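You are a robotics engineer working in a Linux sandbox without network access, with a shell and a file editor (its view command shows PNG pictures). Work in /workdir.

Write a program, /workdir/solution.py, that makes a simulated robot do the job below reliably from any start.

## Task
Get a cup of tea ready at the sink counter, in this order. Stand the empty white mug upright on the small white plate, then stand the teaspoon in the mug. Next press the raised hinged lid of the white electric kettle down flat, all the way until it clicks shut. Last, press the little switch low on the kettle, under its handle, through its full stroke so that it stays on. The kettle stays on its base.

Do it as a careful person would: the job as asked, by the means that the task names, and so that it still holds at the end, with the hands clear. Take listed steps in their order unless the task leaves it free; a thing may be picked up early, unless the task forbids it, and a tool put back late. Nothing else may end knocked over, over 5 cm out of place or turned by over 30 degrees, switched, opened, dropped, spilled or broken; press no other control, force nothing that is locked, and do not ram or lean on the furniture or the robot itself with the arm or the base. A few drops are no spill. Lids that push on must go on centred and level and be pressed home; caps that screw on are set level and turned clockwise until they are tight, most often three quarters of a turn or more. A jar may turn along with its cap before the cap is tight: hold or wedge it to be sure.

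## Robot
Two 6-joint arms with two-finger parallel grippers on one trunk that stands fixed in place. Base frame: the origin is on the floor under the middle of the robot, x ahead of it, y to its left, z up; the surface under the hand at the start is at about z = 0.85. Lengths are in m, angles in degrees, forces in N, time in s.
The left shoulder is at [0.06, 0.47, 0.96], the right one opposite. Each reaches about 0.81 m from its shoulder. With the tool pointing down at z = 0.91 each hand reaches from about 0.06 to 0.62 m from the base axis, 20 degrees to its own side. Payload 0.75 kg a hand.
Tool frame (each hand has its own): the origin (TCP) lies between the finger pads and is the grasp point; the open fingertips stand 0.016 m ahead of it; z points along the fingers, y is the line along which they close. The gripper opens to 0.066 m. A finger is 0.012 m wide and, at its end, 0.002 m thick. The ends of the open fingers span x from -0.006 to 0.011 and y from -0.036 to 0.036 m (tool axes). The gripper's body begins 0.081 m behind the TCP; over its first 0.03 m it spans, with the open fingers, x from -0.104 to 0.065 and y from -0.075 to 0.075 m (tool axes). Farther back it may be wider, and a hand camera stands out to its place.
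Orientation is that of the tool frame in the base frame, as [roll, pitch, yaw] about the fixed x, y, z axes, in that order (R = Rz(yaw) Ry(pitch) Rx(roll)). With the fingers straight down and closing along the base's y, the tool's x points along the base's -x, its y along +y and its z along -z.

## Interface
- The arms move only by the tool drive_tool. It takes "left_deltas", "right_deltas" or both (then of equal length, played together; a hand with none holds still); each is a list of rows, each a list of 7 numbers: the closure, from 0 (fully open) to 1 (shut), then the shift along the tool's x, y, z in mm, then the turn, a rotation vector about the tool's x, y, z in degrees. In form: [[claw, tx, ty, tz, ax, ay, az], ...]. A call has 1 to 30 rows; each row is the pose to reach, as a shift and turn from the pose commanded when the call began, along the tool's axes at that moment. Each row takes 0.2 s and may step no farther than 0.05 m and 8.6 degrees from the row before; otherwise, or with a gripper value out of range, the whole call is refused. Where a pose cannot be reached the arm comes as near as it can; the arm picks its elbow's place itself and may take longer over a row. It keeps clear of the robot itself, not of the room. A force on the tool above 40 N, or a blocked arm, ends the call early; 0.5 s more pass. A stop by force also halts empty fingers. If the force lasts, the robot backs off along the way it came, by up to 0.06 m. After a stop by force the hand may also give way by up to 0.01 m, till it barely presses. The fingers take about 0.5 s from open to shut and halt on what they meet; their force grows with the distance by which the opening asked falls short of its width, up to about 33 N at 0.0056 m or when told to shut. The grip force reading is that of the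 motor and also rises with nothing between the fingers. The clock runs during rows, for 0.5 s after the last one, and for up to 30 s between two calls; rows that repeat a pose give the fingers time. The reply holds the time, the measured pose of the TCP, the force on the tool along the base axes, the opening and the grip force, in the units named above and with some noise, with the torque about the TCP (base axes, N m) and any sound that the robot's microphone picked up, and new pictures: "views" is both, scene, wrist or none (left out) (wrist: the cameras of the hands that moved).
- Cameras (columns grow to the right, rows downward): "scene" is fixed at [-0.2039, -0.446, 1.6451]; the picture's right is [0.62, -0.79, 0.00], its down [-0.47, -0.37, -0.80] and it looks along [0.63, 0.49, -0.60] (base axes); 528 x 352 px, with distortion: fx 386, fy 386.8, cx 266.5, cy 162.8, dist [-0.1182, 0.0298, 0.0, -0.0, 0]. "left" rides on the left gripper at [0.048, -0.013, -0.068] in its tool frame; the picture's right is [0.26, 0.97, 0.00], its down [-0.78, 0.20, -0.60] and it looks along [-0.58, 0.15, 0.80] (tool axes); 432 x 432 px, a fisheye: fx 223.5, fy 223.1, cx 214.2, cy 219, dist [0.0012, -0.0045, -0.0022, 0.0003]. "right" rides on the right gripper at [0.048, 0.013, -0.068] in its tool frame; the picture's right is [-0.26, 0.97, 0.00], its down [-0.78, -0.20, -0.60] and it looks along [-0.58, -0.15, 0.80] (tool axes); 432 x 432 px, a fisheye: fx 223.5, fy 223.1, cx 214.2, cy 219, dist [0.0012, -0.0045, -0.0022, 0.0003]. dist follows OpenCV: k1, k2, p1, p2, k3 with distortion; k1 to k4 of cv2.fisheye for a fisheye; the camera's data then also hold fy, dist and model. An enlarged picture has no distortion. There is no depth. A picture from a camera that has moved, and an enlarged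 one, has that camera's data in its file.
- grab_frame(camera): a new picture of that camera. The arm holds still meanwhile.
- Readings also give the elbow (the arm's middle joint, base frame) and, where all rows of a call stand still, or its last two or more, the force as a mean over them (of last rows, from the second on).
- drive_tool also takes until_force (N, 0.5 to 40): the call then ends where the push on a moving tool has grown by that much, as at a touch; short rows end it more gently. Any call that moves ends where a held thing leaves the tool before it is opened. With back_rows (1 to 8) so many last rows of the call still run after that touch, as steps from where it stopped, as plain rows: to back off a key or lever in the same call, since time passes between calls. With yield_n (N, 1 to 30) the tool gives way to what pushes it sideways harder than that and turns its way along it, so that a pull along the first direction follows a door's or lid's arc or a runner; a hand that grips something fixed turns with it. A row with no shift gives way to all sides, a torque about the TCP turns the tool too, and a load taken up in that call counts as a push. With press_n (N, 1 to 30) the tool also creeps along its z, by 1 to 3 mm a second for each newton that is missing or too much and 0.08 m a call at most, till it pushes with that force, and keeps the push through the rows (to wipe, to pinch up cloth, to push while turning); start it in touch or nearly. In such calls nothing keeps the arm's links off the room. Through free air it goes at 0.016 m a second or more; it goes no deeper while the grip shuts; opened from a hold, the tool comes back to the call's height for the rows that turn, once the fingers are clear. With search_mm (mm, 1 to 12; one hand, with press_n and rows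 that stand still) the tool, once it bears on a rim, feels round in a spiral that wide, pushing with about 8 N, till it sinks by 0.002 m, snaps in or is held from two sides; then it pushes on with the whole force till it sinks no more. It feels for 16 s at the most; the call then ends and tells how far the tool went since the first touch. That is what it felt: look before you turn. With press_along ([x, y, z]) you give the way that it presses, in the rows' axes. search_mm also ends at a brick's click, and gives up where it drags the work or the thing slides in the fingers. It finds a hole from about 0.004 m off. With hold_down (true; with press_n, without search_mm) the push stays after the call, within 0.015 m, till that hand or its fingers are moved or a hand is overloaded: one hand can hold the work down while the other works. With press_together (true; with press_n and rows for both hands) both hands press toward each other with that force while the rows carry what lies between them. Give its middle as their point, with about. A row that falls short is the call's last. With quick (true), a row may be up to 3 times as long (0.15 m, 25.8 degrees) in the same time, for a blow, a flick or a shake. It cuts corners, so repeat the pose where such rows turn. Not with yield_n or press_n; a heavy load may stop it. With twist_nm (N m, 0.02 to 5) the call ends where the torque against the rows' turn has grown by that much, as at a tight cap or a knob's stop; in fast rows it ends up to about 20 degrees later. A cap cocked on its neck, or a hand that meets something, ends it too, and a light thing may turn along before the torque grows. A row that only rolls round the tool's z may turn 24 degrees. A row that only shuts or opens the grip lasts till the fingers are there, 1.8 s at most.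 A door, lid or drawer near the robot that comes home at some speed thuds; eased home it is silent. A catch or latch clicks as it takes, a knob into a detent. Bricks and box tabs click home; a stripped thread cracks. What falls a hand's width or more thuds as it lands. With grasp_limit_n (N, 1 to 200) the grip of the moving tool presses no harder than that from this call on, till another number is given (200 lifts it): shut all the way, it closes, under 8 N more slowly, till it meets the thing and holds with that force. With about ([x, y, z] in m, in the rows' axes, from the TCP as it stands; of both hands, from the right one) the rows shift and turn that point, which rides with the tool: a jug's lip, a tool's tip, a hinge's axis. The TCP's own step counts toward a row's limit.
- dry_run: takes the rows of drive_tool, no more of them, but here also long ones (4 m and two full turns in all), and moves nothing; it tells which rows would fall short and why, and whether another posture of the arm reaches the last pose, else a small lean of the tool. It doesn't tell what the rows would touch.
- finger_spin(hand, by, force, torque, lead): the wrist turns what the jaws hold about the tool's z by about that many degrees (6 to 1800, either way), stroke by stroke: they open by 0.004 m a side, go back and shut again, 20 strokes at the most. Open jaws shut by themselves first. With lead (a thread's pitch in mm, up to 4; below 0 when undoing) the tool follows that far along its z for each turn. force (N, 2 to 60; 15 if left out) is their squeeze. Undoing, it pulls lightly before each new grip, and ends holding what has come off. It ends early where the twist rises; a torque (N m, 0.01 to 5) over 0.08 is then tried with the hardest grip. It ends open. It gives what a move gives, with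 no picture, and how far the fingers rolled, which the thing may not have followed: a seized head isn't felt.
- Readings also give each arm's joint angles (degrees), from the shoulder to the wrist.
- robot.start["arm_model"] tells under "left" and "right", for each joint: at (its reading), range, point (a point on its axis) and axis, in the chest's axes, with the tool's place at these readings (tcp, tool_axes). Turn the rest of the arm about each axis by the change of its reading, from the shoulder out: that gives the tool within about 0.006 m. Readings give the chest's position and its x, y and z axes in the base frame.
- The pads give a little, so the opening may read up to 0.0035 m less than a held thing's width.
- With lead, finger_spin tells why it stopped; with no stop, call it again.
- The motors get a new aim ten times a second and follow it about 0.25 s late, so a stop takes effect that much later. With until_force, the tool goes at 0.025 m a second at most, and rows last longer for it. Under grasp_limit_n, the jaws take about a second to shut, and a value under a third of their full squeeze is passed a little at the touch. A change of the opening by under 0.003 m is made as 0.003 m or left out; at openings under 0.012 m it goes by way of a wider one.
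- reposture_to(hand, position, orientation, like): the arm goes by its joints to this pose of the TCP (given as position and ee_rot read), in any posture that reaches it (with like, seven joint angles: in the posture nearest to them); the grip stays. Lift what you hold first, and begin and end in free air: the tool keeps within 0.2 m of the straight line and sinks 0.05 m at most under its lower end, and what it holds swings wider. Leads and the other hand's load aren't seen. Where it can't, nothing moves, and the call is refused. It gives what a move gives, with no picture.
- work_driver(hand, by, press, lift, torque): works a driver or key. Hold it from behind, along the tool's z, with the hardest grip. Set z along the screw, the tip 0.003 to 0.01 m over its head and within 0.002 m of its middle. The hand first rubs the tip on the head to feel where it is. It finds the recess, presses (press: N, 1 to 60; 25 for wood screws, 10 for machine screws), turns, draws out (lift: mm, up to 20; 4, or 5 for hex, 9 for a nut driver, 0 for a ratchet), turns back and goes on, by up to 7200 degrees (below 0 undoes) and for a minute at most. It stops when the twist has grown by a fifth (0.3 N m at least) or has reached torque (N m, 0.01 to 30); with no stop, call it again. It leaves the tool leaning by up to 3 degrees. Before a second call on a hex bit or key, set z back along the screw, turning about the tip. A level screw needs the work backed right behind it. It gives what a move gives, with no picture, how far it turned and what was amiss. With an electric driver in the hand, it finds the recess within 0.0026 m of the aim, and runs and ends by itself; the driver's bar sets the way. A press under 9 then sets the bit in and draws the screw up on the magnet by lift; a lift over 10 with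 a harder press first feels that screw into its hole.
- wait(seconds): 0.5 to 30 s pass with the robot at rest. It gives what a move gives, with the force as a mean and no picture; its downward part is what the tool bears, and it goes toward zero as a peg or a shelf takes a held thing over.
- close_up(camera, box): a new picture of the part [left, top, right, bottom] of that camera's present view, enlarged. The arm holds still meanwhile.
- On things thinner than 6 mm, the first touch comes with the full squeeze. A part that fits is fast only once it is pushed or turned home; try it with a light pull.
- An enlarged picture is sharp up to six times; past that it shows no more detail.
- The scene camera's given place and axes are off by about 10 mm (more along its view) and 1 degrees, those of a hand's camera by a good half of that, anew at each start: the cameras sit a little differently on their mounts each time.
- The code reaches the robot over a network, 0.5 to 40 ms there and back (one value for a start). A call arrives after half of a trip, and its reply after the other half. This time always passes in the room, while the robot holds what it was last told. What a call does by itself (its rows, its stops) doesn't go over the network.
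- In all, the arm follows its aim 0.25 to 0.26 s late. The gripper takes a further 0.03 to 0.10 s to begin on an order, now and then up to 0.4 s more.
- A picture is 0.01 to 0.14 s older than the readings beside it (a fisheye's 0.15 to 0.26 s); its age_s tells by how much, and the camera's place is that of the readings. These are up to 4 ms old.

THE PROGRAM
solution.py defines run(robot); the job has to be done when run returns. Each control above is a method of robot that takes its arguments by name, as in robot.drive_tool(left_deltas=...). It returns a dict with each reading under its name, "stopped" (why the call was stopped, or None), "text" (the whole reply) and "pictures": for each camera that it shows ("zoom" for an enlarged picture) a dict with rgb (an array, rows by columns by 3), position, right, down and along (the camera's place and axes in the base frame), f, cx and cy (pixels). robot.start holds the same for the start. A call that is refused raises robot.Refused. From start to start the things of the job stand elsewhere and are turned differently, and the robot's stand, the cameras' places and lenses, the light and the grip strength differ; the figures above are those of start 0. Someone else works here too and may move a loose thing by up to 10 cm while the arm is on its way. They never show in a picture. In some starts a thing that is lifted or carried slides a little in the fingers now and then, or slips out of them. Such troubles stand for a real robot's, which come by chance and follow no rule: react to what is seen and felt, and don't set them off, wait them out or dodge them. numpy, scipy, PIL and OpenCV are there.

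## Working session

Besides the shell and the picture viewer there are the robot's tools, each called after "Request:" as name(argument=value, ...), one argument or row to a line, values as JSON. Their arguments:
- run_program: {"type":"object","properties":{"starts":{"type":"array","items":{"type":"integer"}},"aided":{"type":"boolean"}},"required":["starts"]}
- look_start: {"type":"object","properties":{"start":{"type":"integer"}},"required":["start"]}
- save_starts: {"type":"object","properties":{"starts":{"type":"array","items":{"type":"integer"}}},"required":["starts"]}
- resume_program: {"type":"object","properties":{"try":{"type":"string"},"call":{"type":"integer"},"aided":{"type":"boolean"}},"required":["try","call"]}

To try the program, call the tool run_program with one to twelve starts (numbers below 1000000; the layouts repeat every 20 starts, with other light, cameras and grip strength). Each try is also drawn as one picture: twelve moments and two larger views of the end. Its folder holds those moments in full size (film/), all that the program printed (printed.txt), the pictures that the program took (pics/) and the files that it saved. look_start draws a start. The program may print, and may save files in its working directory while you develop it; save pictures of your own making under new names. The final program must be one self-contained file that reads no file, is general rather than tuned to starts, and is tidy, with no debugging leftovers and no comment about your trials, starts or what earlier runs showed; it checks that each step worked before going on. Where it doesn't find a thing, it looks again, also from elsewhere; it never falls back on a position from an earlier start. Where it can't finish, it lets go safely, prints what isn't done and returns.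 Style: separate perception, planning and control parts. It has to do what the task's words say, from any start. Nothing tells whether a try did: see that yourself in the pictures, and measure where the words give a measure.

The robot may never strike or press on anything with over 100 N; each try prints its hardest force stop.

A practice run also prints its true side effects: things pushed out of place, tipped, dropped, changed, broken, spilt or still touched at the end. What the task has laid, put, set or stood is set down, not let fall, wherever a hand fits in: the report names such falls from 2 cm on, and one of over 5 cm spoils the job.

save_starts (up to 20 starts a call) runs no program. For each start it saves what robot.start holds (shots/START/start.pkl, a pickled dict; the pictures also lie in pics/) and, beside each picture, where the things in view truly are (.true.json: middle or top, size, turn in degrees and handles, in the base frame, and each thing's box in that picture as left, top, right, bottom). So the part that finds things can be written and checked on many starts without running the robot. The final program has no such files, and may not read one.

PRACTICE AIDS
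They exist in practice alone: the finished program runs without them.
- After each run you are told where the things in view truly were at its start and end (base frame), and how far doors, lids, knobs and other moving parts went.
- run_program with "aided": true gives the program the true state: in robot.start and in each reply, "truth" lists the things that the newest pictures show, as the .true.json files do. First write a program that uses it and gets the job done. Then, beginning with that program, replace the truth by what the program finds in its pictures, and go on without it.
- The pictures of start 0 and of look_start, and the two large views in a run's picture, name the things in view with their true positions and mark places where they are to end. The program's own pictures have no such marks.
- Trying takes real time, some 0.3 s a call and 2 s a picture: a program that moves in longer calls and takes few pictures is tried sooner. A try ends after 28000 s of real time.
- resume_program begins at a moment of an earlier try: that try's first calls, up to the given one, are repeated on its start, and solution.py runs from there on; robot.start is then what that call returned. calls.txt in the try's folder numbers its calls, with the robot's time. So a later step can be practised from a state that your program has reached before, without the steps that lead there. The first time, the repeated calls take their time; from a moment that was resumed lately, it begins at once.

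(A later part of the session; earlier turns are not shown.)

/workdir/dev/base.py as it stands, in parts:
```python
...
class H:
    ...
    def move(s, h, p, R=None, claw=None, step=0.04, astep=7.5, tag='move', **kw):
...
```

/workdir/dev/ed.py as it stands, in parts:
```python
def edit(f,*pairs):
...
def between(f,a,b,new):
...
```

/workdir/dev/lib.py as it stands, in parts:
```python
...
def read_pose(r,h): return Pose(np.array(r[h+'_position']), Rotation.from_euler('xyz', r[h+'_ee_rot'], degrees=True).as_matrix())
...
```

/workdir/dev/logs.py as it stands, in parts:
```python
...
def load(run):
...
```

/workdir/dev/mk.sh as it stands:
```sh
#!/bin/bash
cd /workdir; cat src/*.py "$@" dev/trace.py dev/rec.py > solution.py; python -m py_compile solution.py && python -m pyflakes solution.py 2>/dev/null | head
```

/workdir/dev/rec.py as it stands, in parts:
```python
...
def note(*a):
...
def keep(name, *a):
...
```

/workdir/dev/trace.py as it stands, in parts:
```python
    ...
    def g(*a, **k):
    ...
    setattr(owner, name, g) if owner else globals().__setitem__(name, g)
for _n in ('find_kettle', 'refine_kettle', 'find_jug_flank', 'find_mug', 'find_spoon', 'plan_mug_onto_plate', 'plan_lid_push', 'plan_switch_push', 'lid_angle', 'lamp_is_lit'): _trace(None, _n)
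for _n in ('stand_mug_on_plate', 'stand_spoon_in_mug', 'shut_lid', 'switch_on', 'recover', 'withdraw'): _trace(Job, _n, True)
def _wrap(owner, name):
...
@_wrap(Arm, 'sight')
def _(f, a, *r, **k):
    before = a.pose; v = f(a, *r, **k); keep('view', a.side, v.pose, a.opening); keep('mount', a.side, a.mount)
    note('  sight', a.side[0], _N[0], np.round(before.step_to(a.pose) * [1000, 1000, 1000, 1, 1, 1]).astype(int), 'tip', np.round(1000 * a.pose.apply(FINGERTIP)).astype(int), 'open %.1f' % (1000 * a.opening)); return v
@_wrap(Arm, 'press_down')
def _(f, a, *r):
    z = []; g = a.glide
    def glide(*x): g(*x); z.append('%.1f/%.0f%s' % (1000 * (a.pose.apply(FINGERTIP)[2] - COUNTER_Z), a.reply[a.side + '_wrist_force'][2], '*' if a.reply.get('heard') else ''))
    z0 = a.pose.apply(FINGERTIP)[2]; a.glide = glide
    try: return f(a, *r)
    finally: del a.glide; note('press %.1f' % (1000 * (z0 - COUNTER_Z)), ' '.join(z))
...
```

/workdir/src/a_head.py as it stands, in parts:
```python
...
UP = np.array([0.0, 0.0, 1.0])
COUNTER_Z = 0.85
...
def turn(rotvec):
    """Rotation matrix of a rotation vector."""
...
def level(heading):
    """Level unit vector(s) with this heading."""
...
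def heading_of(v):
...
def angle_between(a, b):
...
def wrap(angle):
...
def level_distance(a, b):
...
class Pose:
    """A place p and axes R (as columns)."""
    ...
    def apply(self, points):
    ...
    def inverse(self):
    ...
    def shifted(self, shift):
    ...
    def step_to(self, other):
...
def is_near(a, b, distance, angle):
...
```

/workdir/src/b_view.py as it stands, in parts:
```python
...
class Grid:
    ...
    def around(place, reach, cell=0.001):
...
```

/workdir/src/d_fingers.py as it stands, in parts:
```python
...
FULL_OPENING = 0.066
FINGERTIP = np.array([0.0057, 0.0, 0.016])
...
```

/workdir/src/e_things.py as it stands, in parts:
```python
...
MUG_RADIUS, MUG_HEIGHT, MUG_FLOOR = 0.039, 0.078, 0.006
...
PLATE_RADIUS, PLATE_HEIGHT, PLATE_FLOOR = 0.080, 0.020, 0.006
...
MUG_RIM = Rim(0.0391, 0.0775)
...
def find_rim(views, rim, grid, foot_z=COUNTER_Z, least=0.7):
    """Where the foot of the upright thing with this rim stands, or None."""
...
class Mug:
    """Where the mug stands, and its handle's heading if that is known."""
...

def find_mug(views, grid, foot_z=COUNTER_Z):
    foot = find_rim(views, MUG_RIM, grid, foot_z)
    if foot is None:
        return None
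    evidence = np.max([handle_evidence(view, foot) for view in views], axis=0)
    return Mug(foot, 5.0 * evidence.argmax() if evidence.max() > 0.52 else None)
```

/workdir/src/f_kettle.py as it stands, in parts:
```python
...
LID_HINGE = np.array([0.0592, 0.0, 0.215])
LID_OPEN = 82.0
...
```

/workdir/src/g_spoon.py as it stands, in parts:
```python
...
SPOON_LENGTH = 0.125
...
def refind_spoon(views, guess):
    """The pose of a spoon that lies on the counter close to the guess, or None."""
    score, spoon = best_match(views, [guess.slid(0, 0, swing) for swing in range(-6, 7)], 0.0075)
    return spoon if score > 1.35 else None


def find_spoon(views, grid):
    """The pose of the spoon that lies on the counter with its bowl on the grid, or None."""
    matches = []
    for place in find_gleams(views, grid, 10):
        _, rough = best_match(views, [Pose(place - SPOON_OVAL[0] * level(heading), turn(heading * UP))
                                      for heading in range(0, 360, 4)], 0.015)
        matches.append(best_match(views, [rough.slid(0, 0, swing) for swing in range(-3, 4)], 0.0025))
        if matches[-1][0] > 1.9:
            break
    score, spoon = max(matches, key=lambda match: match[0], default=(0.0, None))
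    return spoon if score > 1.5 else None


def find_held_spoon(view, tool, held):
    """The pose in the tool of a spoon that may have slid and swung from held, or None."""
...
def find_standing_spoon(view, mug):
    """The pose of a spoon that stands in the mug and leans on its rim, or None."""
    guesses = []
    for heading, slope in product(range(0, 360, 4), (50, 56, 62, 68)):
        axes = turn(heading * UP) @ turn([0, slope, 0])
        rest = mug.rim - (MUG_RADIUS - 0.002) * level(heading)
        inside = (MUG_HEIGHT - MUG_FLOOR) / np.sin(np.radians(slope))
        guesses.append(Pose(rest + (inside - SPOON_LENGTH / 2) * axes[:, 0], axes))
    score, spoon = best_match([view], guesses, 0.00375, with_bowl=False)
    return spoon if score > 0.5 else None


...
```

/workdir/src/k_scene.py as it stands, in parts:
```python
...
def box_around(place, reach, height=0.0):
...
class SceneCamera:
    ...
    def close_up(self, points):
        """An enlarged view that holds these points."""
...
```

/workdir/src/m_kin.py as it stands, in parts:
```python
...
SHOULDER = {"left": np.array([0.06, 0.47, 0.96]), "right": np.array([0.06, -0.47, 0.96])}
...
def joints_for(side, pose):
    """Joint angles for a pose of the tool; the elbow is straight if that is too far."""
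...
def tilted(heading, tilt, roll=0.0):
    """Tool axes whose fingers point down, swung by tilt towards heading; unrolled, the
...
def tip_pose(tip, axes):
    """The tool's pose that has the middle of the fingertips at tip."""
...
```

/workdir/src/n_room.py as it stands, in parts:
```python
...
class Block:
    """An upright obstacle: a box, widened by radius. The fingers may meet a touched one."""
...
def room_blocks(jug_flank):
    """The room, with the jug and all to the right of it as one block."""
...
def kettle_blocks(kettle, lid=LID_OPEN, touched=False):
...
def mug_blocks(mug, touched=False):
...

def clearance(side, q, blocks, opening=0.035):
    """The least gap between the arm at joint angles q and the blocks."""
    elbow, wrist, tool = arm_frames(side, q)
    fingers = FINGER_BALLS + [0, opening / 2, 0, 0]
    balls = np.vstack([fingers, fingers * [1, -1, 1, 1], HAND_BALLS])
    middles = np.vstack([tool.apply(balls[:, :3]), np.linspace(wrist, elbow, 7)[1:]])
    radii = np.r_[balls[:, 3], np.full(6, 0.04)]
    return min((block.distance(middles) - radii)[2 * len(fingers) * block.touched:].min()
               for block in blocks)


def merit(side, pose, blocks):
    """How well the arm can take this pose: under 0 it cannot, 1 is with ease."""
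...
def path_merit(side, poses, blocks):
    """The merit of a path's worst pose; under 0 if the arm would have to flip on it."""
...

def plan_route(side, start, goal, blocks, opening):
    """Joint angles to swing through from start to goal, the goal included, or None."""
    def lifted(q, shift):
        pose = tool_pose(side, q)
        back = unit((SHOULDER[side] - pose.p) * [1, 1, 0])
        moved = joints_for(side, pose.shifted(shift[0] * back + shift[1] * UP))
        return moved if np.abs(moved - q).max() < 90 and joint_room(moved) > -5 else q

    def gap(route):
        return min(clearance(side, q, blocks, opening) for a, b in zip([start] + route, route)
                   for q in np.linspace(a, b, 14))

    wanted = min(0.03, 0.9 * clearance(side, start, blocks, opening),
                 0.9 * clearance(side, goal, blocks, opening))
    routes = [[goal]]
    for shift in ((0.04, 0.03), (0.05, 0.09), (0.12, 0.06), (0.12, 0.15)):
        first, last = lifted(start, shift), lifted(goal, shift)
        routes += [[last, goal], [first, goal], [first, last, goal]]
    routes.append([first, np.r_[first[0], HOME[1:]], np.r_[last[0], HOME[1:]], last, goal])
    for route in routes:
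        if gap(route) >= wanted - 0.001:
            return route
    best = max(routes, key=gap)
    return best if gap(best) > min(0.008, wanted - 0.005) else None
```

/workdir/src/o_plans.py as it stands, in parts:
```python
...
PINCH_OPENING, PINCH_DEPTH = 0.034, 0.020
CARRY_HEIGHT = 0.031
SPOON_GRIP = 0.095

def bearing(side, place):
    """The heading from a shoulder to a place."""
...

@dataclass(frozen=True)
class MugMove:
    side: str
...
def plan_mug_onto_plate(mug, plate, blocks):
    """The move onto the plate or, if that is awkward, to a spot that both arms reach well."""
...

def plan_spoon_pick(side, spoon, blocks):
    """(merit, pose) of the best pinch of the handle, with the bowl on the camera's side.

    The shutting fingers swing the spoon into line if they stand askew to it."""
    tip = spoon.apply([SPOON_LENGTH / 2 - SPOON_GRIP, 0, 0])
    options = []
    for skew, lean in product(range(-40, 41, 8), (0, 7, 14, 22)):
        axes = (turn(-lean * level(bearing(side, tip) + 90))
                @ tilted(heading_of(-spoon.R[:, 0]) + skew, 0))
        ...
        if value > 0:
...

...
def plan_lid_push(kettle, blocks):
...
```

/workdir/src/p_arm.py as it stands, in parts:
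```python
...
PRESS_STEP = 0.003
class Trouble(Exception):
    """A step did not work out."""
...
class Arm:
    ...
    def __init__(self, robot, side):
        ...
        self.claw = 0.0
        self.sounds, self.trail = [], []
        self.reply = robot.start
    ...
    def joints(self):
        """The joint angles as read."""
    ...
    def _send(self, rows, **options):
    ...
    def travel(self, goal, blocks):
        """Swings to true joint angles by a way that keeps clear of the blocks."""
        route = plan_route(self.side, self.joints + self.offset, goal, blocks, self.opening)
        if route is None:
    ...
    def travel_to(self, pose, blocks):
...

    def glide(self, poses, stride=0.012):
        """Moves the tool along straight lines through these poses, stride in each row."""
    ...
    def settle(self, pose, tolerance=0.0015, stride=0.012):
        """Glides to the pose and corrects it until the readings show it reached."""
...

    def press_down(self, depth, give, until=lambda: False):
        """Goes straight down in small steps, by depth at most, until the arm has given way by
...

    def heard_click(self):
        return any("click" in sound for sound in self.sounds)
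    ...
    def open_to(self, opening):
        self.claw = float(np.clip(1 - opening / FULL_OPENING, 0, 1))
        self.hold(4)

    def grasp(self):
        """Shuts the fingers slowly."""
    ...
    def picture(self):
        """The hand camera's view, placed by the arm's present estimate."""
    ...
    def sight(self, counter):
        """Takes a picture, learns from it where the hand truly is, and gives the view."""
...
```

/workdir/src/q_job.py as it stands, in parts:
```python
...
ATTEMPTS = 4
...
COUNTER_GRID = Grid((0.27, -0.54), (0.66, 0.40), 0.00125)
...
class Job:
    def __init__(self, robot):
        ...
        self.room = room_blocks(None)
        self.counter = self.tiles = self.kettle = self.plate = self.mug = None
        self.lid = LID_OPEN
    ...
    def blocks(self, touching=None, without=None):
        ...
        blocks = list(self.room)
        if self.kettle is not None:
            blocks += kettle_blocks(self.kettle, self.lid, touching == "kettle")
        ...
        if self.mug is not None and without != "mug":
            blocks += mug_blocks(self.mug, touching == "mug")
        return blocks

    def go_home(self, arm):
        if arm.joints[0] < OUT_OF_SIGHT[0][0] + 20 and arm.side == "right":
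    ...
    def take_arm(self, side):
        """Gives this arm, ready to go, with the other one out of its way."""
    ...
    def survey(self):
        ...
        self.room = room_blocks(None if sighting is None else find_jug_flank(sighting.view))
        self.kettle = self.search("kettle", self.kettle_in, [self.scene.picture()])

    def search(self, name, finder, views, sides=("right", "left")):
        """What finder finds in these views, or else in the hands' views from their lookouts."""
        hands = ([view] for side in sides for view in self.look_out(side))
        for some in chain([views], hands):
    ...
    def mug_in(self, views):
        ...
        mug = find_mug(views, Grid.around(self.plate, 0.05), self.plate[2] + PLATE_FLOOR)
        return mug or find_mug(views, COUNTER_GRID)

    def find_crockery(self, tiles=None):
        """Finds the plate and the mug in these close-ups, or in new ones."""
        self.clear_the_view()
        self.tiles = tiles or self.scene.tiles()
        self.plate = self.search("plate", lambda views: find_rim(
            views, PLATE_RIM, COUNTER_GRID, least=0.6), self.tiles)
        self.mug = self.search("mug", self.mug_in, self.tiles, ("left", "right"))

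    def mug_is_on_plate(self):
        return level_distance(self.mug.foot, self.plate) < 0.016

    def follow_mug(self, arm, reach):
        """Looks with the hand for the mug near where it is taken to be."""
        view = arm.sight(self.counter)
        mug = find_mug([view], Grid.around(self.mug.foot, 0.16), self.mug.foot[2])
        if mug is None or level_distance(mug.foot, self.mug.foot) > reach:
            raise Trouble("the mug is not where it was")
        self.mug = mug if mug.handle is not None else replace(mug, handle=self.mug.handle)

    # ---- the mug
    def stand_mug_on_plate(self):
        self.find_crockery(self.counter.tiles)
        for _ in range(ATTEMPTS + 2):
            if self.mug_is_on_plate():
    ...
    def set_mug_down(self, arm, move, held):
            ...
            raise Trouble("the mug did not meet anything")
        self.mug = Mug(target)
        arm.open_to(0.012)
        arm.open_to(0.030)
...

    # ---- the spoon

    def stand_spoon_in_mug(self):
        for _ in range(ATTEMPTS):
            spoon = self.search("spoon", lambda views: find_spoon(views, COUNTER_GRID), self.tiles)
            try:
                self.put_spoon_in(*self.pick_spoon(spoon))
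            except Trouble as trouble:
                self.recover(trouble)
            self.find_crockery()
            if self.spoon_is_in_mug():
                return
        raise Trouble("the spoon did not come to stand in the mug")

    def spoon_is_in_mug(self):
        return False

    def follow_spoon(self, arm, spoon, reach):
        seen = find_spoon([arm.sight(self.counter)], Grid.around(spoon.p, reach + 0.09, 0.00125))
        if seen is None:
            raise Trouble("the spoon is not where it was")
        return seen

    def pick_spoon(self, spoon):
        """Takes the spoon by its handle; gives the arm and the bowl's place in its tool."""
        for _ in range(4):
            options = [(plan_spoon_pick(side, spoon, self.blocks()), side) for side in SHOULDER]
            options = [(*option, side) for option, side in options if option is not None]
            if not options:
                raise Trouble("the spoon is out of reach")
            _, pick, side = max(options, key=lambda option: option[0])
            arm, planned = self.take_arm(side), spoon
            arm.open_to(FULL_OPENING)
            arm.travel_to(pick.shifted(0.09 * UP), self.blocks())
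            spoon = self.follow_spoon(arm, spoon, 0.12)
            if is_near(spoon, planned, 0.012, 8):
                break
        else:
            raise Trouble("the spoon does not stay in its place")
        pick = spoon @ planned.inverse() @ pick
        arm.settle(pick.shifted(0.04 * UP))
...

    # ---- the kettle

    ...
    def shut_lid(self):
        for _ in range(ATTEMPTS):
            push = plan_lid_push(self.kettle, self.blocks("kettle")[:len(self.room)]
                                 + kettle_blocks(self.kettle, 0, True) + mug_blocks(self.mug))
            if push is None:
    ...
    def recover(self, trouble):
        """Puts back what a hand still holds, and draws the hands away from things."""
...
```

```bash
cd /workdir && python - <<'E'
exec(open('dev/ed.py').read())
edit('src/g_spoon.py',('score > 1.35','score > 1.45'),('score > 1.5 ','score > 1.62 '),('score > 0.5 ','score > 0.8 '))
edit('src/n_room.py',
('''def clearance(side, q, blocks, opening=0.035):
    """The least gap between the arm at joint angles q and the blocks."""''',
'''def spoon_balls(spoon):
    return np.column_stack([spoon.apply([[x, 0, 0.003] for x in (-0.05, -0.015, 0.02, 0.046)]),
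                            [0.016, 0.016, 0.016, 0.018]])


def spoon_blocks(spoon):
    return [Block(ball[:2], ball[2] + 0.012, ball[3]) for ball in spoon_balls(spoon)]


def clearance(side, q, blocks, opening=0.035, load=()):
    """The least gap between the blocks and the arm at joint angles q, with a load of balls."""'''),
('HAND_BALLS])\n    middles','HAND_BALLS, *load])\n    middles'),
('''def plan_route(side, start, goal, blocks, opening):''','''def route_clearance(side, route, blocks, *hand):
    return min(clearance(side, q, blocks, *hand) for a, b in zip(route, route[1:])
               for q in np.linspace(a, b, max(14, int(np.abs(b - a).max() / 8))))


def plan_route(side, start, goal, blocks, *hand):'''),
('''        return min(clearance(side, q, blocks, opening) for a, b in zip([start] + route, route)
                   for q in np.linspace(a, b, 14))
''','''        return route_clearance(side, [start] + route, blocks, *hand)
'''),
('''0.9 * clearance(side, start, blocks, opening),
                 0.9 * clearance(side, goal, blocks, opening))''','''0.9 * clearance(side, start, blocks, *hand),
                 0.9 * clearance(side, goal, blocks, *hand))'''))
edit('src/o_plans.py',('SPOON_GRIP = 0.095','SPOON_GRIP = 0.103'))
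between('src/o_plans.py','def plan_spoon_pick','@dataclass(frozen=True)\nclass Push','''def spoon_in_hand(pick):
    """The spoon's pose in the tool once it is pinched at this pose, in line with the fingers."""
    heading = heading_of(np.cross(pick.R[:, 1], UP))
    middle = pick.apply(FINGERTIP) + (SPOON_GRIP - SPOON_LENGTH / 2) * level(heading)
    return pick.inverse() @ Pose(middle, turn(heading * UP))


def spoon_path(axes, held, mug):
    """Poses that lower the held spoon from over the mug until its bowl meets the floor."""
    end = axes @ held.apply([SPOON_LENGTH / 2, 0, 0.004])
    lean = -axes @ held.R[:, 0] * [1, 1, 0]
    places = [mug.rim + 0.022 * UP + 0.005 * lean, mug.rim - 0.015 * UP - 0.010 * lean,
              mug.foot + MUG_FLOOR * UP - 0.045 * lean]
    return [Pose(place - end, axes) for place in places]


def plan_spoon_axes(side, held, mug, blocks, roll):
    """(merit, axes) of the best way to stand the held spoon in the mug, or None.

    roll is the angle of the arm's last joint at the outset."""
    upright = angle_between(held.R[:, 0], UP)
    options = []
    for swing, lean in product(range(-70, 71, 10), (22, 28)):
        axes = tilted(bearing(side, mug.foot) + swing, max(upright - lean, 0), 180)
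        path = spoon_path(axes, held, mug)
        value = path_merit(side, path, blocks)
        if value > 0:
            winding = abs(joints_for(side, path[0])[5] - roll)
            options.append((min(value, 0.8) - abs(abs(swing) - 40) / 300 - winding / 1500
                            - (lean - 22) / 60, axes))
    return max(options, key=lambda option: option[0], default=None)


@dataclass(frozen=True)
class SpoonPick:
    side: str
    pose: Pose
    merit: float


def plan_spoon_picks(spoon, blocks):
    """The ways to pinch the handle so that the hand's camera sees the bowl, the best first.

    The shutting fingers swing the spoon into line if they stand askew to it."""
    tip = spoon.apply([SPOON_LENGTH / 2 - SPOON_GRIP, 0, 0])
    picks = []
    for side, skew, pitch in product(SHOULDER, range(-40, 41, 8), (0, 8, 16, 24, -8, -16)):
        pose = tip_pose(tip, tilted(heading_of(spoon.R[:, 0]) + skew, pitch))
        value = min(merit(side, pose.shifted(lift * UP), blocks) for lift in (0.0, 0.07))
        if value > 0:
            picks.append(SpoonPick(side, pose, min(value, 0.8) - abs(skew) / 70 - abs(pitch) / 40))
    return sorted(picks, key=lambda pick: -pick.merit)


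''')
edit('src/p_arm.py',
('self.sounds, self.trail = [], []','self.sounds, self.trail, self.load = [], [], ()'),
('goal, blocks, self.opening)','goal, blocks, self.opening, self.load)'))
between('src/p_arm.py','    def press_down','    def heard_click','''    def press_down(self, depth, give, until=lambda: False, step=PRESS_STEP):
        """Goes straight down in steps, by depth at most, until the arm has given way by give
        or until() holds, then takes the push back. Tells whether one of these ended it."""
        start, behind, ended = self.pose, 0.0, False
        while start.p[2] - self.pose.p[2] < depth and not ended:
            aim = start.shifted((self.pose.p[2] - start.p[2] - step) * UP)
            self.glide([aim])
            short = self.pose.p[2] - aim.p[2]
            behind = behind + short if short > 0.4 * step else max(behind + short, 0) / 2
            ended = until() or behind >= give
        self._send([[self.claw, *(1000 * behind * UP @ self.read_pose.R), 0.0, 0.0, 0.0]])
        return ended

''')
edit('src/p_arm.py',('''        self.claw = float(np.clip(1 - opening / FULL_OPENING, 0, 1))
''','''        self.claw = float(np.clip(1 - opening / FULL_OPENING, 0, 1))
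        self.load = ()
'''))
between('src/q_job.py','    # ---- the spoon','    # ---- the kettle','''    # ---- the spoon

    def stand_spoon_in_mug(self):
        for _ in range(ATTEMPTS + 1):
            self.stand_mug_on_plate()
            if self.spoon_is_in_mug():
                return
            self.spoon = self.search("spoon", self.spoon_in, self.tiles)
            try:
                self.put_spoon_in(*self.pick_spoon())
            except Trouble as trouble:
                self.recover(trouble)
            self.find_crockery()
        if not self.spoon_is_in_mug():
            raise Trouble("the spoon did not come to stand in the mug")

    def spoon_is_in_mug(self):
        view = self.scene.close_up(box_around(self.mug.foot, 0.07, 0.13))
        spoon = find_standing_spoon(view, self.mug)
        self.spoon = spoon or self.spoon
        return spoon is not None

    def plan_spoon(self):
        """The best pinch from which the spoon can go on into the mug."""
        blocks = self.blocks("mug", "spoon")
        for pick in plan_spoon_picks(self.spoon, self.blocks(without="spoon"))[:30]:
            if plan_spoon_axes(pick.side, spoon_in_hand(pick.pose), self.mug, blocks, 0.0):
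                return pick
        raise Trouble("the spoon is out of reach")

    def hover_over_spoon(self):
        """Brings the hand over the spoon, anew if it lies otherwise; gives the pinch's pose."""
        for _ in range(4):
            pick, planned = self.plan_spoon(), self.spoon
            arm = self.take_arm(pick.side)
            arm.open_to(FULL_OPENING)
            arm.travel_to(pick.pose.shifted(0.07 * UP), self.blocks())
            seen = self.spoon_in([arm.sight(self.counter)])
            if seen is None:
                raise Trouble("the spoon is not where it was")
            self.spoon = seen
            if is_near(seen, planned, 0.008, 5):
                return arm, seen @ planned.inverse() @ pick.pose
        raise Trouble("the spoon does not stay in its place")

    def pick_spoon(self):
        """Takes the spoon by its handle; gives the arm and the spoon's pose in its tool."""
        arm, pick = self.hover_over_spoon()
        arm.settle(pick.shifted(0.035 * UP))
        if refind_spoon([arm.sight(self.counter)], self.spoon) is None:
            raise Trouble("the spoon is not where it was")
        arm.open_to(PINCH_OPENING)
        arm.settle(pick.shifted(0.010 * UP))
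        arm.sight(self.counter)
        arm.settle(pick.shifted(0.005 * UP))
        for _ in range(3):
            arm.press_down(arm.pose.p[2] - pick.p[2] + 0.001, 0.0025, step=0.002)
            if arm.pose.p[2] - pick.p[2] < 0.0022:
                break
        else:
            raise Trouble("the fingers do not get down to the counter")
        arm.grasp()
        self.check_grip(arm)
        held = spoon_in_hand(arm.pose)
        arm.load = spoon_balls(held)
        arm.glide([pick.shifted(0.04 * UP)], 0.006)
        return arm, held

    def check_grip(self, arm):
        if not arm.is_holding:
            raise Trouble("the spoon is not in the hand")

    def put_spoon_in(self, arm, held):
        blocks = self.blocks(without="spoon")
        way = plan_spoon_axes(arm.side, held, self.mug, self.blocks("mug", "spoon"), arm.joints[5])
        if way is None:
            raise Trouble("the mug is out of the spoon's reach")
        _, axes = way
        goal = joints_for(arm.side, spoon_path(axes, held, self.mug)[0].shifted(0.02 * UP))
        arm.roll_if_clear(goal[5], blocks)
        arm.travel(goal, blocks)
        for _ in range(2):
            self.check_grip(arm)
            view = self.follow_mug(arm, 0.015)
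            held = find_held_spoon(view, arm.pose, held) or held
            over, inside, floor = spoon_path(axes, held, self.mug)
            arm.settle(over, 0.002)
        arm.glide([inside, floor.shifted(0.012 * UP)], 0.008)
        arm.settle(floor.shifted(0.007 * UP), 0.002, 0.008)
        arm.press_down(0.008, 0.002, step=0.002)
        arm.open_to(0.03)
        arm.glide([arm.pose.shifted(-0.07 * axes[:, 2] + 0.02 * UP)], 0.008)

''')
edit('src/p_arm.py',('''    def glide(self''','''    def roll_if_clear(self, roll, blocks):
        """Turns the last joint to this true angle where the hand is, if it has room to."""
        here = self.joints + self.offset
        route = [here, np.r_[here[:5], roll]]
        if route_clearance(self.side, route, blocks, self.opening, self.load) > 0.015:
            self.swing(route[1] - self.offset)

    def glide(self'''))
edit('src/q_job.py',
('self.plate = self.mug = None','self.plate = self.mug = self.spoon = None'),
('''            blocks += mug_blocks(self.mug, touching == "mug")
''','''            blocks += mug_blocks(self.mug, touching == "mug")
        if self.spoon is not None and without != "spoon":
            blocks += spoon_blocks(self.spoon)
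'''),
('''        self.kettle = self.search("kettle", self.kettle_in, [self.scene.picture()])

    def search''','''        self.kettle = self.search("kettle", self.kettle_in, [self.scene.picture()])
        self.find_crockery(self.counter.tiles)
        self.spoon = self.spoon_in(self.tiles)

    def search'''),
('''        return mug or find_mug(views, COUNTER_GRID)
''','''        return mug or find_mug(views, COUNTER_GRID)

    def spoon_in(self, views):
        """The spoon, lying on the counter."""
        spoon = None
        if self.spoon is not None and self.spoon.p[2] < COUNTER_Z + 0.01:
            spoon = refind_spoon(views, self.spoon)
        return spoon or find_spoon(views, COUNTER_GRID)

    def note_mug(self, mug):
        """Takes in a new sighting; a handle that does not show is as before if the mug is."""
        if mug.handle is None and self.mug and level_distance(mug.foot, self.mug.foot) < 0.015:
            mug = replace(mug, handle=self.mug.handle)
        self.mug = mug
'''),
('self.mug = self.search("mug", self.mug_in, self.tiles, ("left", "right"))','self.note_mug(self.search("mug", self.mug_in, self.tiles, ("left", "right")))'),
('''near where it is taken to be."""''','''near where it is taken to be; gives the view."""'''),
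('Grid.around(self.mug.foot, 0.16), self.mug.foot[2])','Grid.around(self.mug.foot, reach + 0.05), self.mug.foot[2],\n                       0.7 if reach > 0.02 else 0.5)'),
('''        self.mug = mug if mug.handle is not None else replace(mug, handle=self.mug.handle)
''','''        self.note_mug(mug)
        return view
'''),
('''        self.find_crockery(self.counter.tiles)
        for _ in range(ATTEMPTS + 2):''','''        for _ in range(ATTEMPTS + 2):'''),
('''        self.mug = Mug(target)
''','''        swing = move.place_heading - move.pick_heading
        self.mug = Mug(target, None if self.mug.handle is None else self.mug.handle + swing)
'''),
('''            push = plan_lid_push(self.kettle, self.blocks("kettle")[:len(self.room)]
                                 + kettle_blocks(self.kettle, 0, True) + mug_blocks(self.mug))''',
'''            push = plan_lid_push(self.kettle, self.blocks(without="kettle")
                                 + kettle_blocks(self.kettle, 0, True))'''),
('if self.kettle is not None:','if self.kettle is not None and without != "kettle":'))
edit('src/e_things.py',('''def find_mug(views, grid, foot_z=COUNTER_Z):
    foot = find_rim(views, MUG_RIM, grid, foot_z)''','''def find_mug(views, grid, foot_z=COUNTER_Z, least=0.7):
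    foot = find_rim(views, MUG_RIM, grid, foot_z, least)'''))
edit('dev/trace.py',("'find_spoon', ","'find_spoon', 'refind_spoon', 'find_held_spoon', 'find_standing_spoon', "),
("def _(f, a, *r):\n    z = []","def _(f, a, *r, **k):\n    z = []"),("try: return f(a, *r)","try: return f(a, *r, **k)"))
open('dev/trace.py','a').write('''@_wrap(None, 'best_match')
def _(f, views, guesses, *a, **k):
    out = f(views, guesses, *a, **k)
    if len(guesses) != 90: note('    match %.2f' % out[0], np.round(guesses[len(guesses) // 2].step_to(out[1]) * [1000, 1000, 1000, 1, 1, 1]).astype(int))
    return out
@_wrap(Job, 'spoon_in')
def _(f, s, views):
    out = f(s, views)
    if out: keep('spoon', out)
    return out
@_wrap(Job, 'plan_spoon')
def _(f, s):
    p = f(s); note('pick', p.side, 'm%.2f' % p.merit, 'skew %.0f' % wrap(heading_of(np.cross(p.pose.R[:, 1], UP)) - heading_of(s.spoon.R[:, 0])), 'pitch %.0f' % angle_between(p.pose.R[:, 2], -UP), np.round(joints_for(p.side, p.pose))); return p
''')
E
cat > dev/t14.py <<'E'
exec(open('/workdir/dev/lib.py').read())
def layout(n):
    T={}
    for f in glob.glob(f'/workdir/shots/{n}/pics/*.true.json'):
        j=json.load(open(f)); j=j if isinstance(j,list) else j.get('things',j); T.update({t['name']:t for t in j})
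    m=T['white mug']; mug=Mug((np.array(m['centre'])-0.0193*level(float(m['yaw'])))*[1,1,0]+.85*UP,float(m['yaw']))
    plate=np.array(T['small enamel plate']['centre'])*[1,1,0]+.85*UP
    K=Pose(np.array(T['kettle lid']['pivot'])-turn([0,0,-80])@LID_HINGE,turn([0,0,-80]))
    s=T['teaspoon']; return mug,plate,K,Pose(np.array(s['centre'])*[1,1,0]+.85*UP,turn([0,0,s['yaw']]))
def job_for(n):
    mug,plate,K,sp=layout(n); J=Job.__new__(Job); J.room=room_blocks(K.p[1]-.48); J.kettle=K; J.plate=plate; J.mug=mug; J.spoon=sp; J.lid=LID_OPEN; return J
if __name__=='__main__':
  for n in range(20):
    J=job_for(n); mug=J.mug; m=plan_mug_onto_plate(J.mug,J.plate,J.blocks(without='mug'))
    d='none' if m is None else f"{m.side[0]} m {m.merit:.2f} relay {level_distance(m.target,J.plate):.2f}"
    J.mug=Mug(J.plate+PLATE_FLOOR*UP,None)
    try: p=J.plan_spoon()
    except Trouble as t: print(n,t); continue
    held=spoon_in_hand(p.pose); q=joints_for(p.side,p.pose.shifted(.04*UP)); w,a=plan_spoon_axes(p.side,held,J.mug,J.blocks('mug','spoon'),q[5]); g=joints_for(p.side,spoon_path(a,held,J.mug)[0].shifted(.02*UP))
    B=J.blocks(without='spoon'); q2=np.r_[q[:5],g[5]]; c=route_clearance(p.side,[q,q2],B,.012,spoon_balls(held)); r=plan_route(p.side,q2 if c>.015 else q,g,B,.012,spoon_balls(held))
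    print(n,J.plate[:2],d,'|',p.side[0],'%.2f skew %.0f pitch %.0f'%(p.merit,wrap(heading_of(np.cross(p.pose.R[:,1],UP))-heading_of(J.spoon.R[:,0])),angle_between(p.pose.R[:,2],-UP)),round(q[5]),'| %.2f'%w,g.round(),'roll clear %.0f'%(1000*c),r and len(r))
E
python dev/t14.py
```

```text
0 [ 0.354 -0.099] l m 0.59 relay 0.00 | r 0.80 skew 0 pitch 0 -116 | 0.27 [ 68.   5. 106. -78.  52. -80.] roll clear 25 3
1 [ 0.355 -0.099] l m 0.59 relay 0.00 | r 0.57 skew 16 pitch 0 157 | 0.25 [ 35.   5. 106.  78.  52.  80.] roll clear 25 2
2 [ 0.355 -0.184] l m 0.88 relay 0.18 | r 0.80 skew 0 pitch 0 -90 | 0.29 [ 63.  -5. 119. -79.  54. -76.] roll clear 25 3
3 [ 0.356 -0.017] l m 0.88 relay 0.00 | r 0.80 skew 0 pitch 0 81 | 0.30 [43. 17. 90. 75. 51. 86.] roll clear 25 2
4 [ 0.353 -0.049] l m 0.86 relay 0.00 | r 0.80 skew 0 pitch 0 97 | 0.29 [41. 12. 97. 76. 51. 83.] roll clear 25 3
5 [0.355 0.035] l m 0.88 relay 0.00 | r 0.80 skew 0 pitch 0 26 | 0.26 [47. 25. 77. 71. 51. 92.] roll clear 25 2
6 [ 0.354 -0.073] l m 0.73 relay 0.00 | r 0.80 skew 0 pitch 0 31 | 0.27 [ 38.   9. 101.  77.  51.  81.] roll clear 25 3
7 [ 0.352 -0.018] l m 0.85 relay 0.00 | r 0.80 skew 0 pitch 0 145 | 0.26 [43. 16. 90. 75. 51. 86.] roll clear 25 2
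8 [ 0.357 -0.065] l m 0.77 relay 0.00 | r 0.80 skew 0 pitch 0 65 | 0.29 [39. 10. 99. 77. 51. 82.] roll clear 25 3
9 [0.355 0.026] l m 0.88 relay 0.00 | r 0.80 skew 0 pitch 0 -63 | 0.28 [ 72.  23.  79. -72.  51. -91.] roll clear 25 2
10 [ 0.354 -0.145] l m 0.88 relay 0.17 | r 0.43 skew -24 pitch 0 -153 | 0.25 [ 66.  -1. 113. -79.  53. -78.] roll clear -3 2
11 [ 0.364 -0.107] l m 0.59 relay 0.00 | r 0.80 skew 0 pitch 0 -92 | 0.29 [ 66.   5. 106. -78.  52. -80.] roll clear 25 3
12 [ 0.353 -0.096] l m 0.59 relay 0.00 | r 0.80 skew 0 pitch 0 -92 | 0.29 [ 68.   5. 106. -78.  52. -80.] roll clear 25 2
13 [ 0.354 -0.002] l m 0.88 relay 0.00 | r 0.80 skew 0 pitch 0 -16 | 0.26 [ 71.  19.  86. -74.  51. -88.] roll clear 25 2
14 [ 0.348 -0.089] l m 0.73 relay 0.00 | r 0.80 skew 0 pitch 0 -24 | 0.27 [ 69.   6. 105. -78.  52. -80.] roll clear 25 3
15 [ 0.352 -0.174] l m 0.88 relay 0.17 | r 0.80 skew 0 pitch 0 -122 | 0.27 [ 64.  -5. 118. -79.  54. -76.] roll clear 25 3
16 [ 0.357 -0.027] l m 0.88 relay 0.00 | r 0.80 skew 0 pitch 0 22 | 0.26 [42. 15. 92. 75. 51. 85.] roll clear 25 3
17 [ 0.351 -0.144] l m 0.88 relay 0.17 | r 0.80 skew 0 pitch 0 -97 | 0.28 [ 66.  -1. 114. -79.  53. -77.] roll clear 25 3
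18 [0.356 0.02 ] l m 0.88 relay 0.00 | r 0.80 skew 0 pitch 0 124 | 0.28 [46. 23. 81. 72. 51. 91.] roll clear 25 2
19 [ 0.36  -0.179] l m 0.59 relay 0.18 | r 0.49 skew -8 pitch 8 49 | -0.08 [ 26.  -2. 118.  83.  53.  73.] roll clear 25 3
```

```bash
cd /workdir && dev/mk.sh; df -h . | tail -1; du -sh runs
```

```text
/dev/vda        252G  2.5G   79G   4% /
1.1G	runs
```

Request:
run_program(
  starts=[1,10,15,19],
)

```text
start 1: the program ran to its end; ended at 269 s after 171 calls; force stops 0; side effects: none; picture: runs/011_start1/film.png
truly, at the start (base frame, m): white mug middle [0.454, 0.143, 0.889], turned -40.0 degrees; small enamel plate middle [0.355, -0.099, 0.86], turned -124.0 degrees; teaspoon middle [0.437, -0.33, 0.853], turned -152.0 degrees; grounds mug top [0.44, 0.155, 0.856], turned -40.0 degrees; kettle lid middle [0.593, -0.125, 1.119], turned to 82.0 degrees (shut 0.0, open 82.0); kettle switch middle [0.602, -0.177, 0.889], turned to 0.0 degrees (shut 0.0, open 14.0); water jug middle [0.416, -0.6, 0.925], turned 0.0 degrees; sponge middle [0.281, -0.379, 0.87]; sink tap middle [0.603, 0.46, 1.053], turned to 0.0 degrees (shut 0.0, open 120.0); immersion heater middle [0.448, -0.48, 0.867], turned 180.0 degrees; coffee bean jar lid middle [0.26, -0.76, 0.964], turned -90.0 degrees; coffee bean jar middle [0.26, -0.76, 0.909], turned -90.0 degrees; sink blind winder middle [0.652, -0.426, 1.344], turned to 0.0 degrees (shut 0.0, open 1440.0); immersion heater plug middle [0.688, -0.55, 1.0], turned -90.0 degrees; kettle base plug middle [0.688, -0.36, 1.0], turned -90.0 degrees; immersion heater switch middle [0.67, -0.66, 0.993], turned to -0.0 degrees (shut 0.0, open 55.0)
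truly, at the end (base frame, m): white mug middle [0.366, -0.113, 0.894], turned -60.0 degrees; small enamel plate middle [0.355, -0.099, 0.859], turned -124.0 degrees; teaspoon middle [0.356, -0.077, 0.916], turned -90.0 degrees; grounds mug top [0.357, -0.097, 0.861], turned -60.0 degrees; kettle lid middle [0.582, -0.082, 1.065], turned to -0.0 degrees (shut 0.0, open 82.0); kettle switch middle [0.602, -0.179, 0.879], turned to 14.0 degrees (shut 0.0, open 14.0); water jug middle [0.416, -0.6, 0.925], turned 0.0 degrees; sponge middle [0.281, -0.379, 0.87]; sink tap middle [0.603, 0.46, 1.053], turned to 0.0 degrees (shut 0.0, open 120.0); immersion heater middle [0.448, -0.48, 0.867], turned 180.0 degrees; coffee bean jar lid middle [0.26, -0.76, 0.964], turned -90.0 degrees; coffee bean jar middle [0.26, -0.76, 0.909], turned -90.0 degrees; sink blind winder middle [0.652, -0.426, 1.344], turned to 0.0 degrees (shut 0.0, open 1440.0); immersion heater plug middle [0.688, -0.55, 1.0], turned -90.0 degrees; kettle base plug middle [0.688, -0.36, 1.0], turned -90.0 degrees; immersion heater switch middle [0.67, -0.66, 0.993], turned to -0.0 degrees (shut 0.0, open 55.0)
truly, parts that move: kettle lid turns from 0 (shut) to 82 (open) degrees: 82 at the start, -0 to 82 on the way, -0 at the end; kettle switch turns from 0 (shut) to 14 (open) degrees: 0 at the start, 0 to 14 on the way, 14 at the end; sink tap turns from 0 (shut) to 120 (open) degrees: 0 at the start, 0 to 0 on the way, 0 at the end; sink blind winder turns from 0 (shut) to 1440 (open) degrees: 0 at the start, 0 to 0 on the way, 0 at the end; immersion heater switch turns from 0 (shut) to 55 (open) degrees: -0 at the start, -0 to -0 on the way, -0 at the end

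start 10: the program ran to its end; ended at 298 s after 200 calls; force stops 0; side effects: none; picture: runs/011_start10/film.png
truly, at the start (base frame, m): white mug middle [0.529, 0.204, 0.889], turned 22.0 degrees; small enamel plate middle [0.354, -0.145, 0.859], turned -115.0 degrees; teaspoon middle [0.493, -0.265, 0.853], turned -158.0 degrees; grounds mug top [0.512, 0.197, 0.856], turned 22.0 degrees; kettle lid middle [0.593, -0.125, 1.119], turned to 82.0 degrees (shut 0.0, open 82.0); kettle switch middle [0.602, -0.177, 0.889], turned to 0.0 degrees (shut 0.0, open 14.0); water jug middle [0.416, -0.6, 0.925], turned 0.0 degrees; sponge middle [0.281, -0.379, 0.87]; sink tap middle [0.603, 0.46, 1.053], turned to 0.0 degrees (shut 0.0, open 120.0); immersion heater middle [0.448, -0.48, 0.867], turned 180.0 degrees; coffee bean jar lid middle [0.26, -0.76, 0.964], turned -90.0 degrees; coffee bean jar middle [0.26, -0.76, 0.909], turned -90.0 degrees; sink blind winder middle [0.652, -0.426, 1.344], turned to 0.0 degrees (shut 0.0, open 1440.0); immersion heater plug middle [0.688, -0.55, 1.0], turned -90.0 degrees; kettle base plug middle [0.688, -0.36, 1.0], turned -90.0 degrees; immersion heater switch middle [0.67, -0.66, 0.993], turned to -0.0 degrees (shut 0.0, open 55.0)
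truly, at the end (base frame, m): white mug middle [0.374, -0.151, 0.894], turned -21.0 degrees; small enamel plate middle [0.354, -0.145, 0.859], turned -115.0 degrees; teaspoon middle [0.493, -0.265, 0.853], turned -158.0 degrees; grounds mug top [0.357, -0.144, 0.861], turned -21.0 degrees; kettle lid middle [0.587, -0.08, 1.065], turned to -0.0 degrees (shut 0.0, open 82.0); kettle switch middle [0.602, -0.177, 0.879], turned to 14.0 degrees (shut 0.0, open 14.0); water jug middle [0.416, -0.6, 0.925], turned 0.0 degrees; sponge middle [0.281, -0.379, 0.87]; sink tap middle [0.603, 0.46, 1.053], turned to 0.0 degrees (shut 0.0, open 120.0); immersion heater middle [0.448, -0.48, 0.867], turned 180.0 degrees; coffee bean jar lid middle [0.26, -0.76, 0.964], turned -90.0 degrees; sink blind winder middle [0.652, -0.426, 1.344], turned to 0.0 degrees (shut 0.0, open 1440.0); coffee bean jar middle [0.26, -0.76, 0.909], turned -90.0 degrees; immersion heater plug middle [0.688, -0.55, 1.0], turned -90.0 degrees; kettle base plug middle [0.688, -0.36, 1.0], turned -90.0 degrees; immersion heater switch middle [0.67, -0.66, 0.993], turned to -0.0 degrees (shut 0.0, open 55.0)
truly, parts that move: kettle lid turns from 0 (shut) to 82 (open) degrees: 82 at the start, 0 to 82 on the way, -0 at the end; kettle switch turns from 0 (shut) to 14 (open) degrees: 0 at the start, 0 to 14 on the way, 14 at the end; sink tap turns from 0 (shut) to 120 (open) degrees: 0 at the start, 0 to 0 on the way, 0 at the end; sink blind winder turns from 0 (shut) to 1440 (open) degrees: 0 at the start, 0 to 0 on the way, 0 at the end; immersion heater switch turns from 0 (shut) to 55 (open) degrees: -0 at the start, -0 to -0 on the way, -0 at the end

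start 15: the program ran to its end; ended at 325 s after 221 calls; force stops 0; side effects: none; picture: runs/011_start15/film.png
truly, at the start (base frame, m): white mug middle [0.367, 0.111, 0.889], turned -65.0 degrees; small enamel plate middle [0.352, -0.174, 0.861], turned -164.0 degrees; teaspoon middle [0.501, -0.316, 0.853], turned 138.0 degrees; grounds mug top [0.359, 0.128, 0.856], turned -65.0 degrees; kettle lid middle [0.593, -0.125, 1.119], turned to 82.0 degrees (shut 0.0, open 82.0); kettle switch middle [0.602, -0.177, 0.889], turned to 0.0 degrees (shut 0.0, open 14.0); water jug middle [0.416, -0.6, 0.925], turned 0.0 degrees; sponge middle [0.281, -0.379, 0.87]; sink tap middle [0.603, 0.46, 1.053], turned to 0.0 degrees (shut 0.0, open 120.0); immersion heater middle [0.448, -0.48, 0.867], turned 180.0 degrees; coffee bean jar lid middle [0.26, -0.76, 0.964], turned -90.0 degrees; coffee bean jar middle [0.26, -0.76, 0.909], turned -90.0 degrees; sink blind winder middle [0.652, -0.426, 1.344], turned to 0.0 degrees (shut 0.0, open 1440.0); immersion heater plug middle [0.688, -0.55, 1.0], turned -90.0 degrees; kettle base plug middle [0.688, -0.36, 1.0], turned -90.0 degrees; immersion heater switch middle [0.67, -0.66, 0.993], turned to -0.0 degrees (shut 0.0, open 55.0)
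truly, at the end (base frame, m): white mug middle [0.342, -0.185, 0.896], turned -133.0 degrees; small enamel plate middle [0.352, -0.174, 0.861], turned -164.0 degrees; teaspoon middle [0.382, -0.169, 0.921], turned -174.0 degrees; grounds mug top [0.354, -0.171, 0.862], turned -133.0 degrees; kettle lid middle [0.584, -0.078, 1.065], turned to -0.0 degrees (shut 0.0, open 82.0); kettle switch middle [0.6, -0.175, 0.879], turned to 14.0 degrees (shut 0.0, open 14.0); water jug middle [0.416, -0.6, 0.925], turned 0.0 degrees; sponge middle [0.281, -0.379, 0.87]; sink tap middle [0.603, 0.46, 1.053], turned to 0.0 degrees (shut 0.0, open 120.0); immersion heater middle [0.448, -0.48, 0.867], turned 180.0 degrees; coffee bean jar lid middle [0.26, -0.76, 0.964], turned -90.0 degrees; coffee bean jar middle [0.26, -0.76, 0.909], turned -90.0 degrees; sink blind winder middle [0.652, -0.426, 1.344], turned to 0.0 degrees (shut 0.0, open 1440.0); immersion heater plug middle [0.688, -0.55, 1.0], turned -90.0 degrees; kettle base plug middle [0.688, -0.36, 1.0], turned -90.0 degrees; immersion heater switch middle [0.67, -0.66, 0.993], turned to -0.0 degrees (shut 0.0, open 55.0)
truly, parts that move: kettle lid turns from 0 (shut) to 82 (open) degrees: 82 at the start, -0 to 82 on the way, -0 at the end; kettle switch turns from 0 (shut) to 14 (open) degrees: 0 at the start, 0 to 14 on the way, 14 at the end; sink tap turns from 0 (shut) to 120 (open) degrees: 0 at the start, 0 to 0 on the way, 0 at the end; sink blind winder turns from 0 (shut) to 1440 (open) degrees: 0 at the start, 0 to 0 on the way, 0 at the end; immersion heater switch turns from 0 (shut) to 55 (open) degrees: -0 at the start, -0 to -0 on the way, -0 at the end
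Beginning this step again, because the left arm was stopped (stopped in row 6 (left hand): the held thing left the tool; the commanded pose is now the measured one).

start 19: the program ran to its end; ended at 548 s after 383 calls; force stops 0; side effects: none; picture: runs/011_start19/film.png
truly, at the start (base frame, m): white mug middle [0.561, 0.077, 0.889], turned 98.0 degrees; small enamel plate middle [0.36, -0.179, 0.859], turned 36.0 degrees; teaspoon middle [0.389, -0.342, 0.853], turned -23.0 degrees; kettle lid middle [0.593, -0.175, 1.119], turned to 82.0 degrees (shut 0.0, open 82.0); kettle switch middle [0.602, -0.227, 0.889], turned to 0.0 degrees (shut 0.0, open 14.0); sponge middle [0.281, -0.429, 0.87]; water jug middle [0.416, -0.65, 0.925], turned 0.0 degrees; sink tap middle [0.603, 0.41, 1.053], turned to 0.0 degrees (shut 0.0, open 120.0); immersion heater middle [0.448, -0.53, 0.867], turned 180.0 degrees; coffee bean jar lid middle [0.26, -0.81, 0.964], turned -90.0 degrees; sink blind winder middle [0.652, -0.476, 1.344], turned to 0.0 degrees (shut 0.0, open 1440.0); kettle base plug middle [0.688, -0.41, 1.0], turned -90.0 degrees; coffee bean jar middle [0.26, -0.81, 0.909], turned -90.0 degrees; immersion heater plug middle [0.688, -0.6, 1.0], turned -90.0 degrees
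truly, at the end (base frame, m): white mug middle [0.367, -0.163, 0.894], turned 75.0 degrees; small enamel plate middle [0.36, -0.179, 0.859], turned 36.0 degrees; teaspoon middle [0.386, -0.35, 0.853], turned -22.0 degrees; grounds mug top [0.362, -0.181, 0.861], turned 75.0 degrees; kettle lid middle [0.593, -0.175, 1.119], turned to 82.0 degrees (shut 0.0, open 82.0); kettle switch middle [0.602, -0.227, 0.889], turned to 0.0 degrees (shut 0.0, open 14.0); sponge middle [0.281, -0.429, 0.87]; sink tap middle [0.603, 0.41, 1.053], turned to 0.0 degrees (shut 0.0, open 120.0); water jug middle [0.416, -0.65, 0.925], turned 0.0 degrees; immersion heater middle [0.448, -0.53, 0.867], turned 180.0 degrees; sink blind winder middle [0.652, -0.476, 1.344], turned to 0.0 degrees (shut 0.0, open 1440.0); coffee bean jar lid middle [0.26, -0.81, 0.964], turned -90.0 degrees; kettle base plug middle [0.688, -0.41, 1.0], turned -90.0 degrees; immersion heater plug middle [0.688, -0.6, 1.0], turned -90.0 degrees; coffee bean jar middle [0.26, -0.81, 0.909], turned -90.0 degrees
truly, parts that move: kettle lid turns from 0 (shut) to 82 (open) degrees: 82 at the start, 82 to 82 on the way, 82 at the end; kettle switch turns from 0 (shut) to 14 (open) degrees: 0 at the start, 0 to 0 on the way, 0 at the end; sink tap turns from 0 (shut) to 120 (open) degrees: 0 at the start, 0 to 0 on the way, 0 at the end; sink blind winder turns from 0 (shut) to 1440 (open) degrees: 0 at the start, 0 to 0 on the way, 0 at the end
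Beginning this step again, because the mug is not where it was.
Beginning this step again, because the mug is not where it was.
Beginning this step again, because the mug is not where it was.
Beginning this step again, because the mug is not where it was.
Beginning this step again, because the mug is not where it was.
Not done, because the spoon did not come to stand in the mug: standing the spoon in the mug; shutting the kettle's lid; switching the kettle on
```

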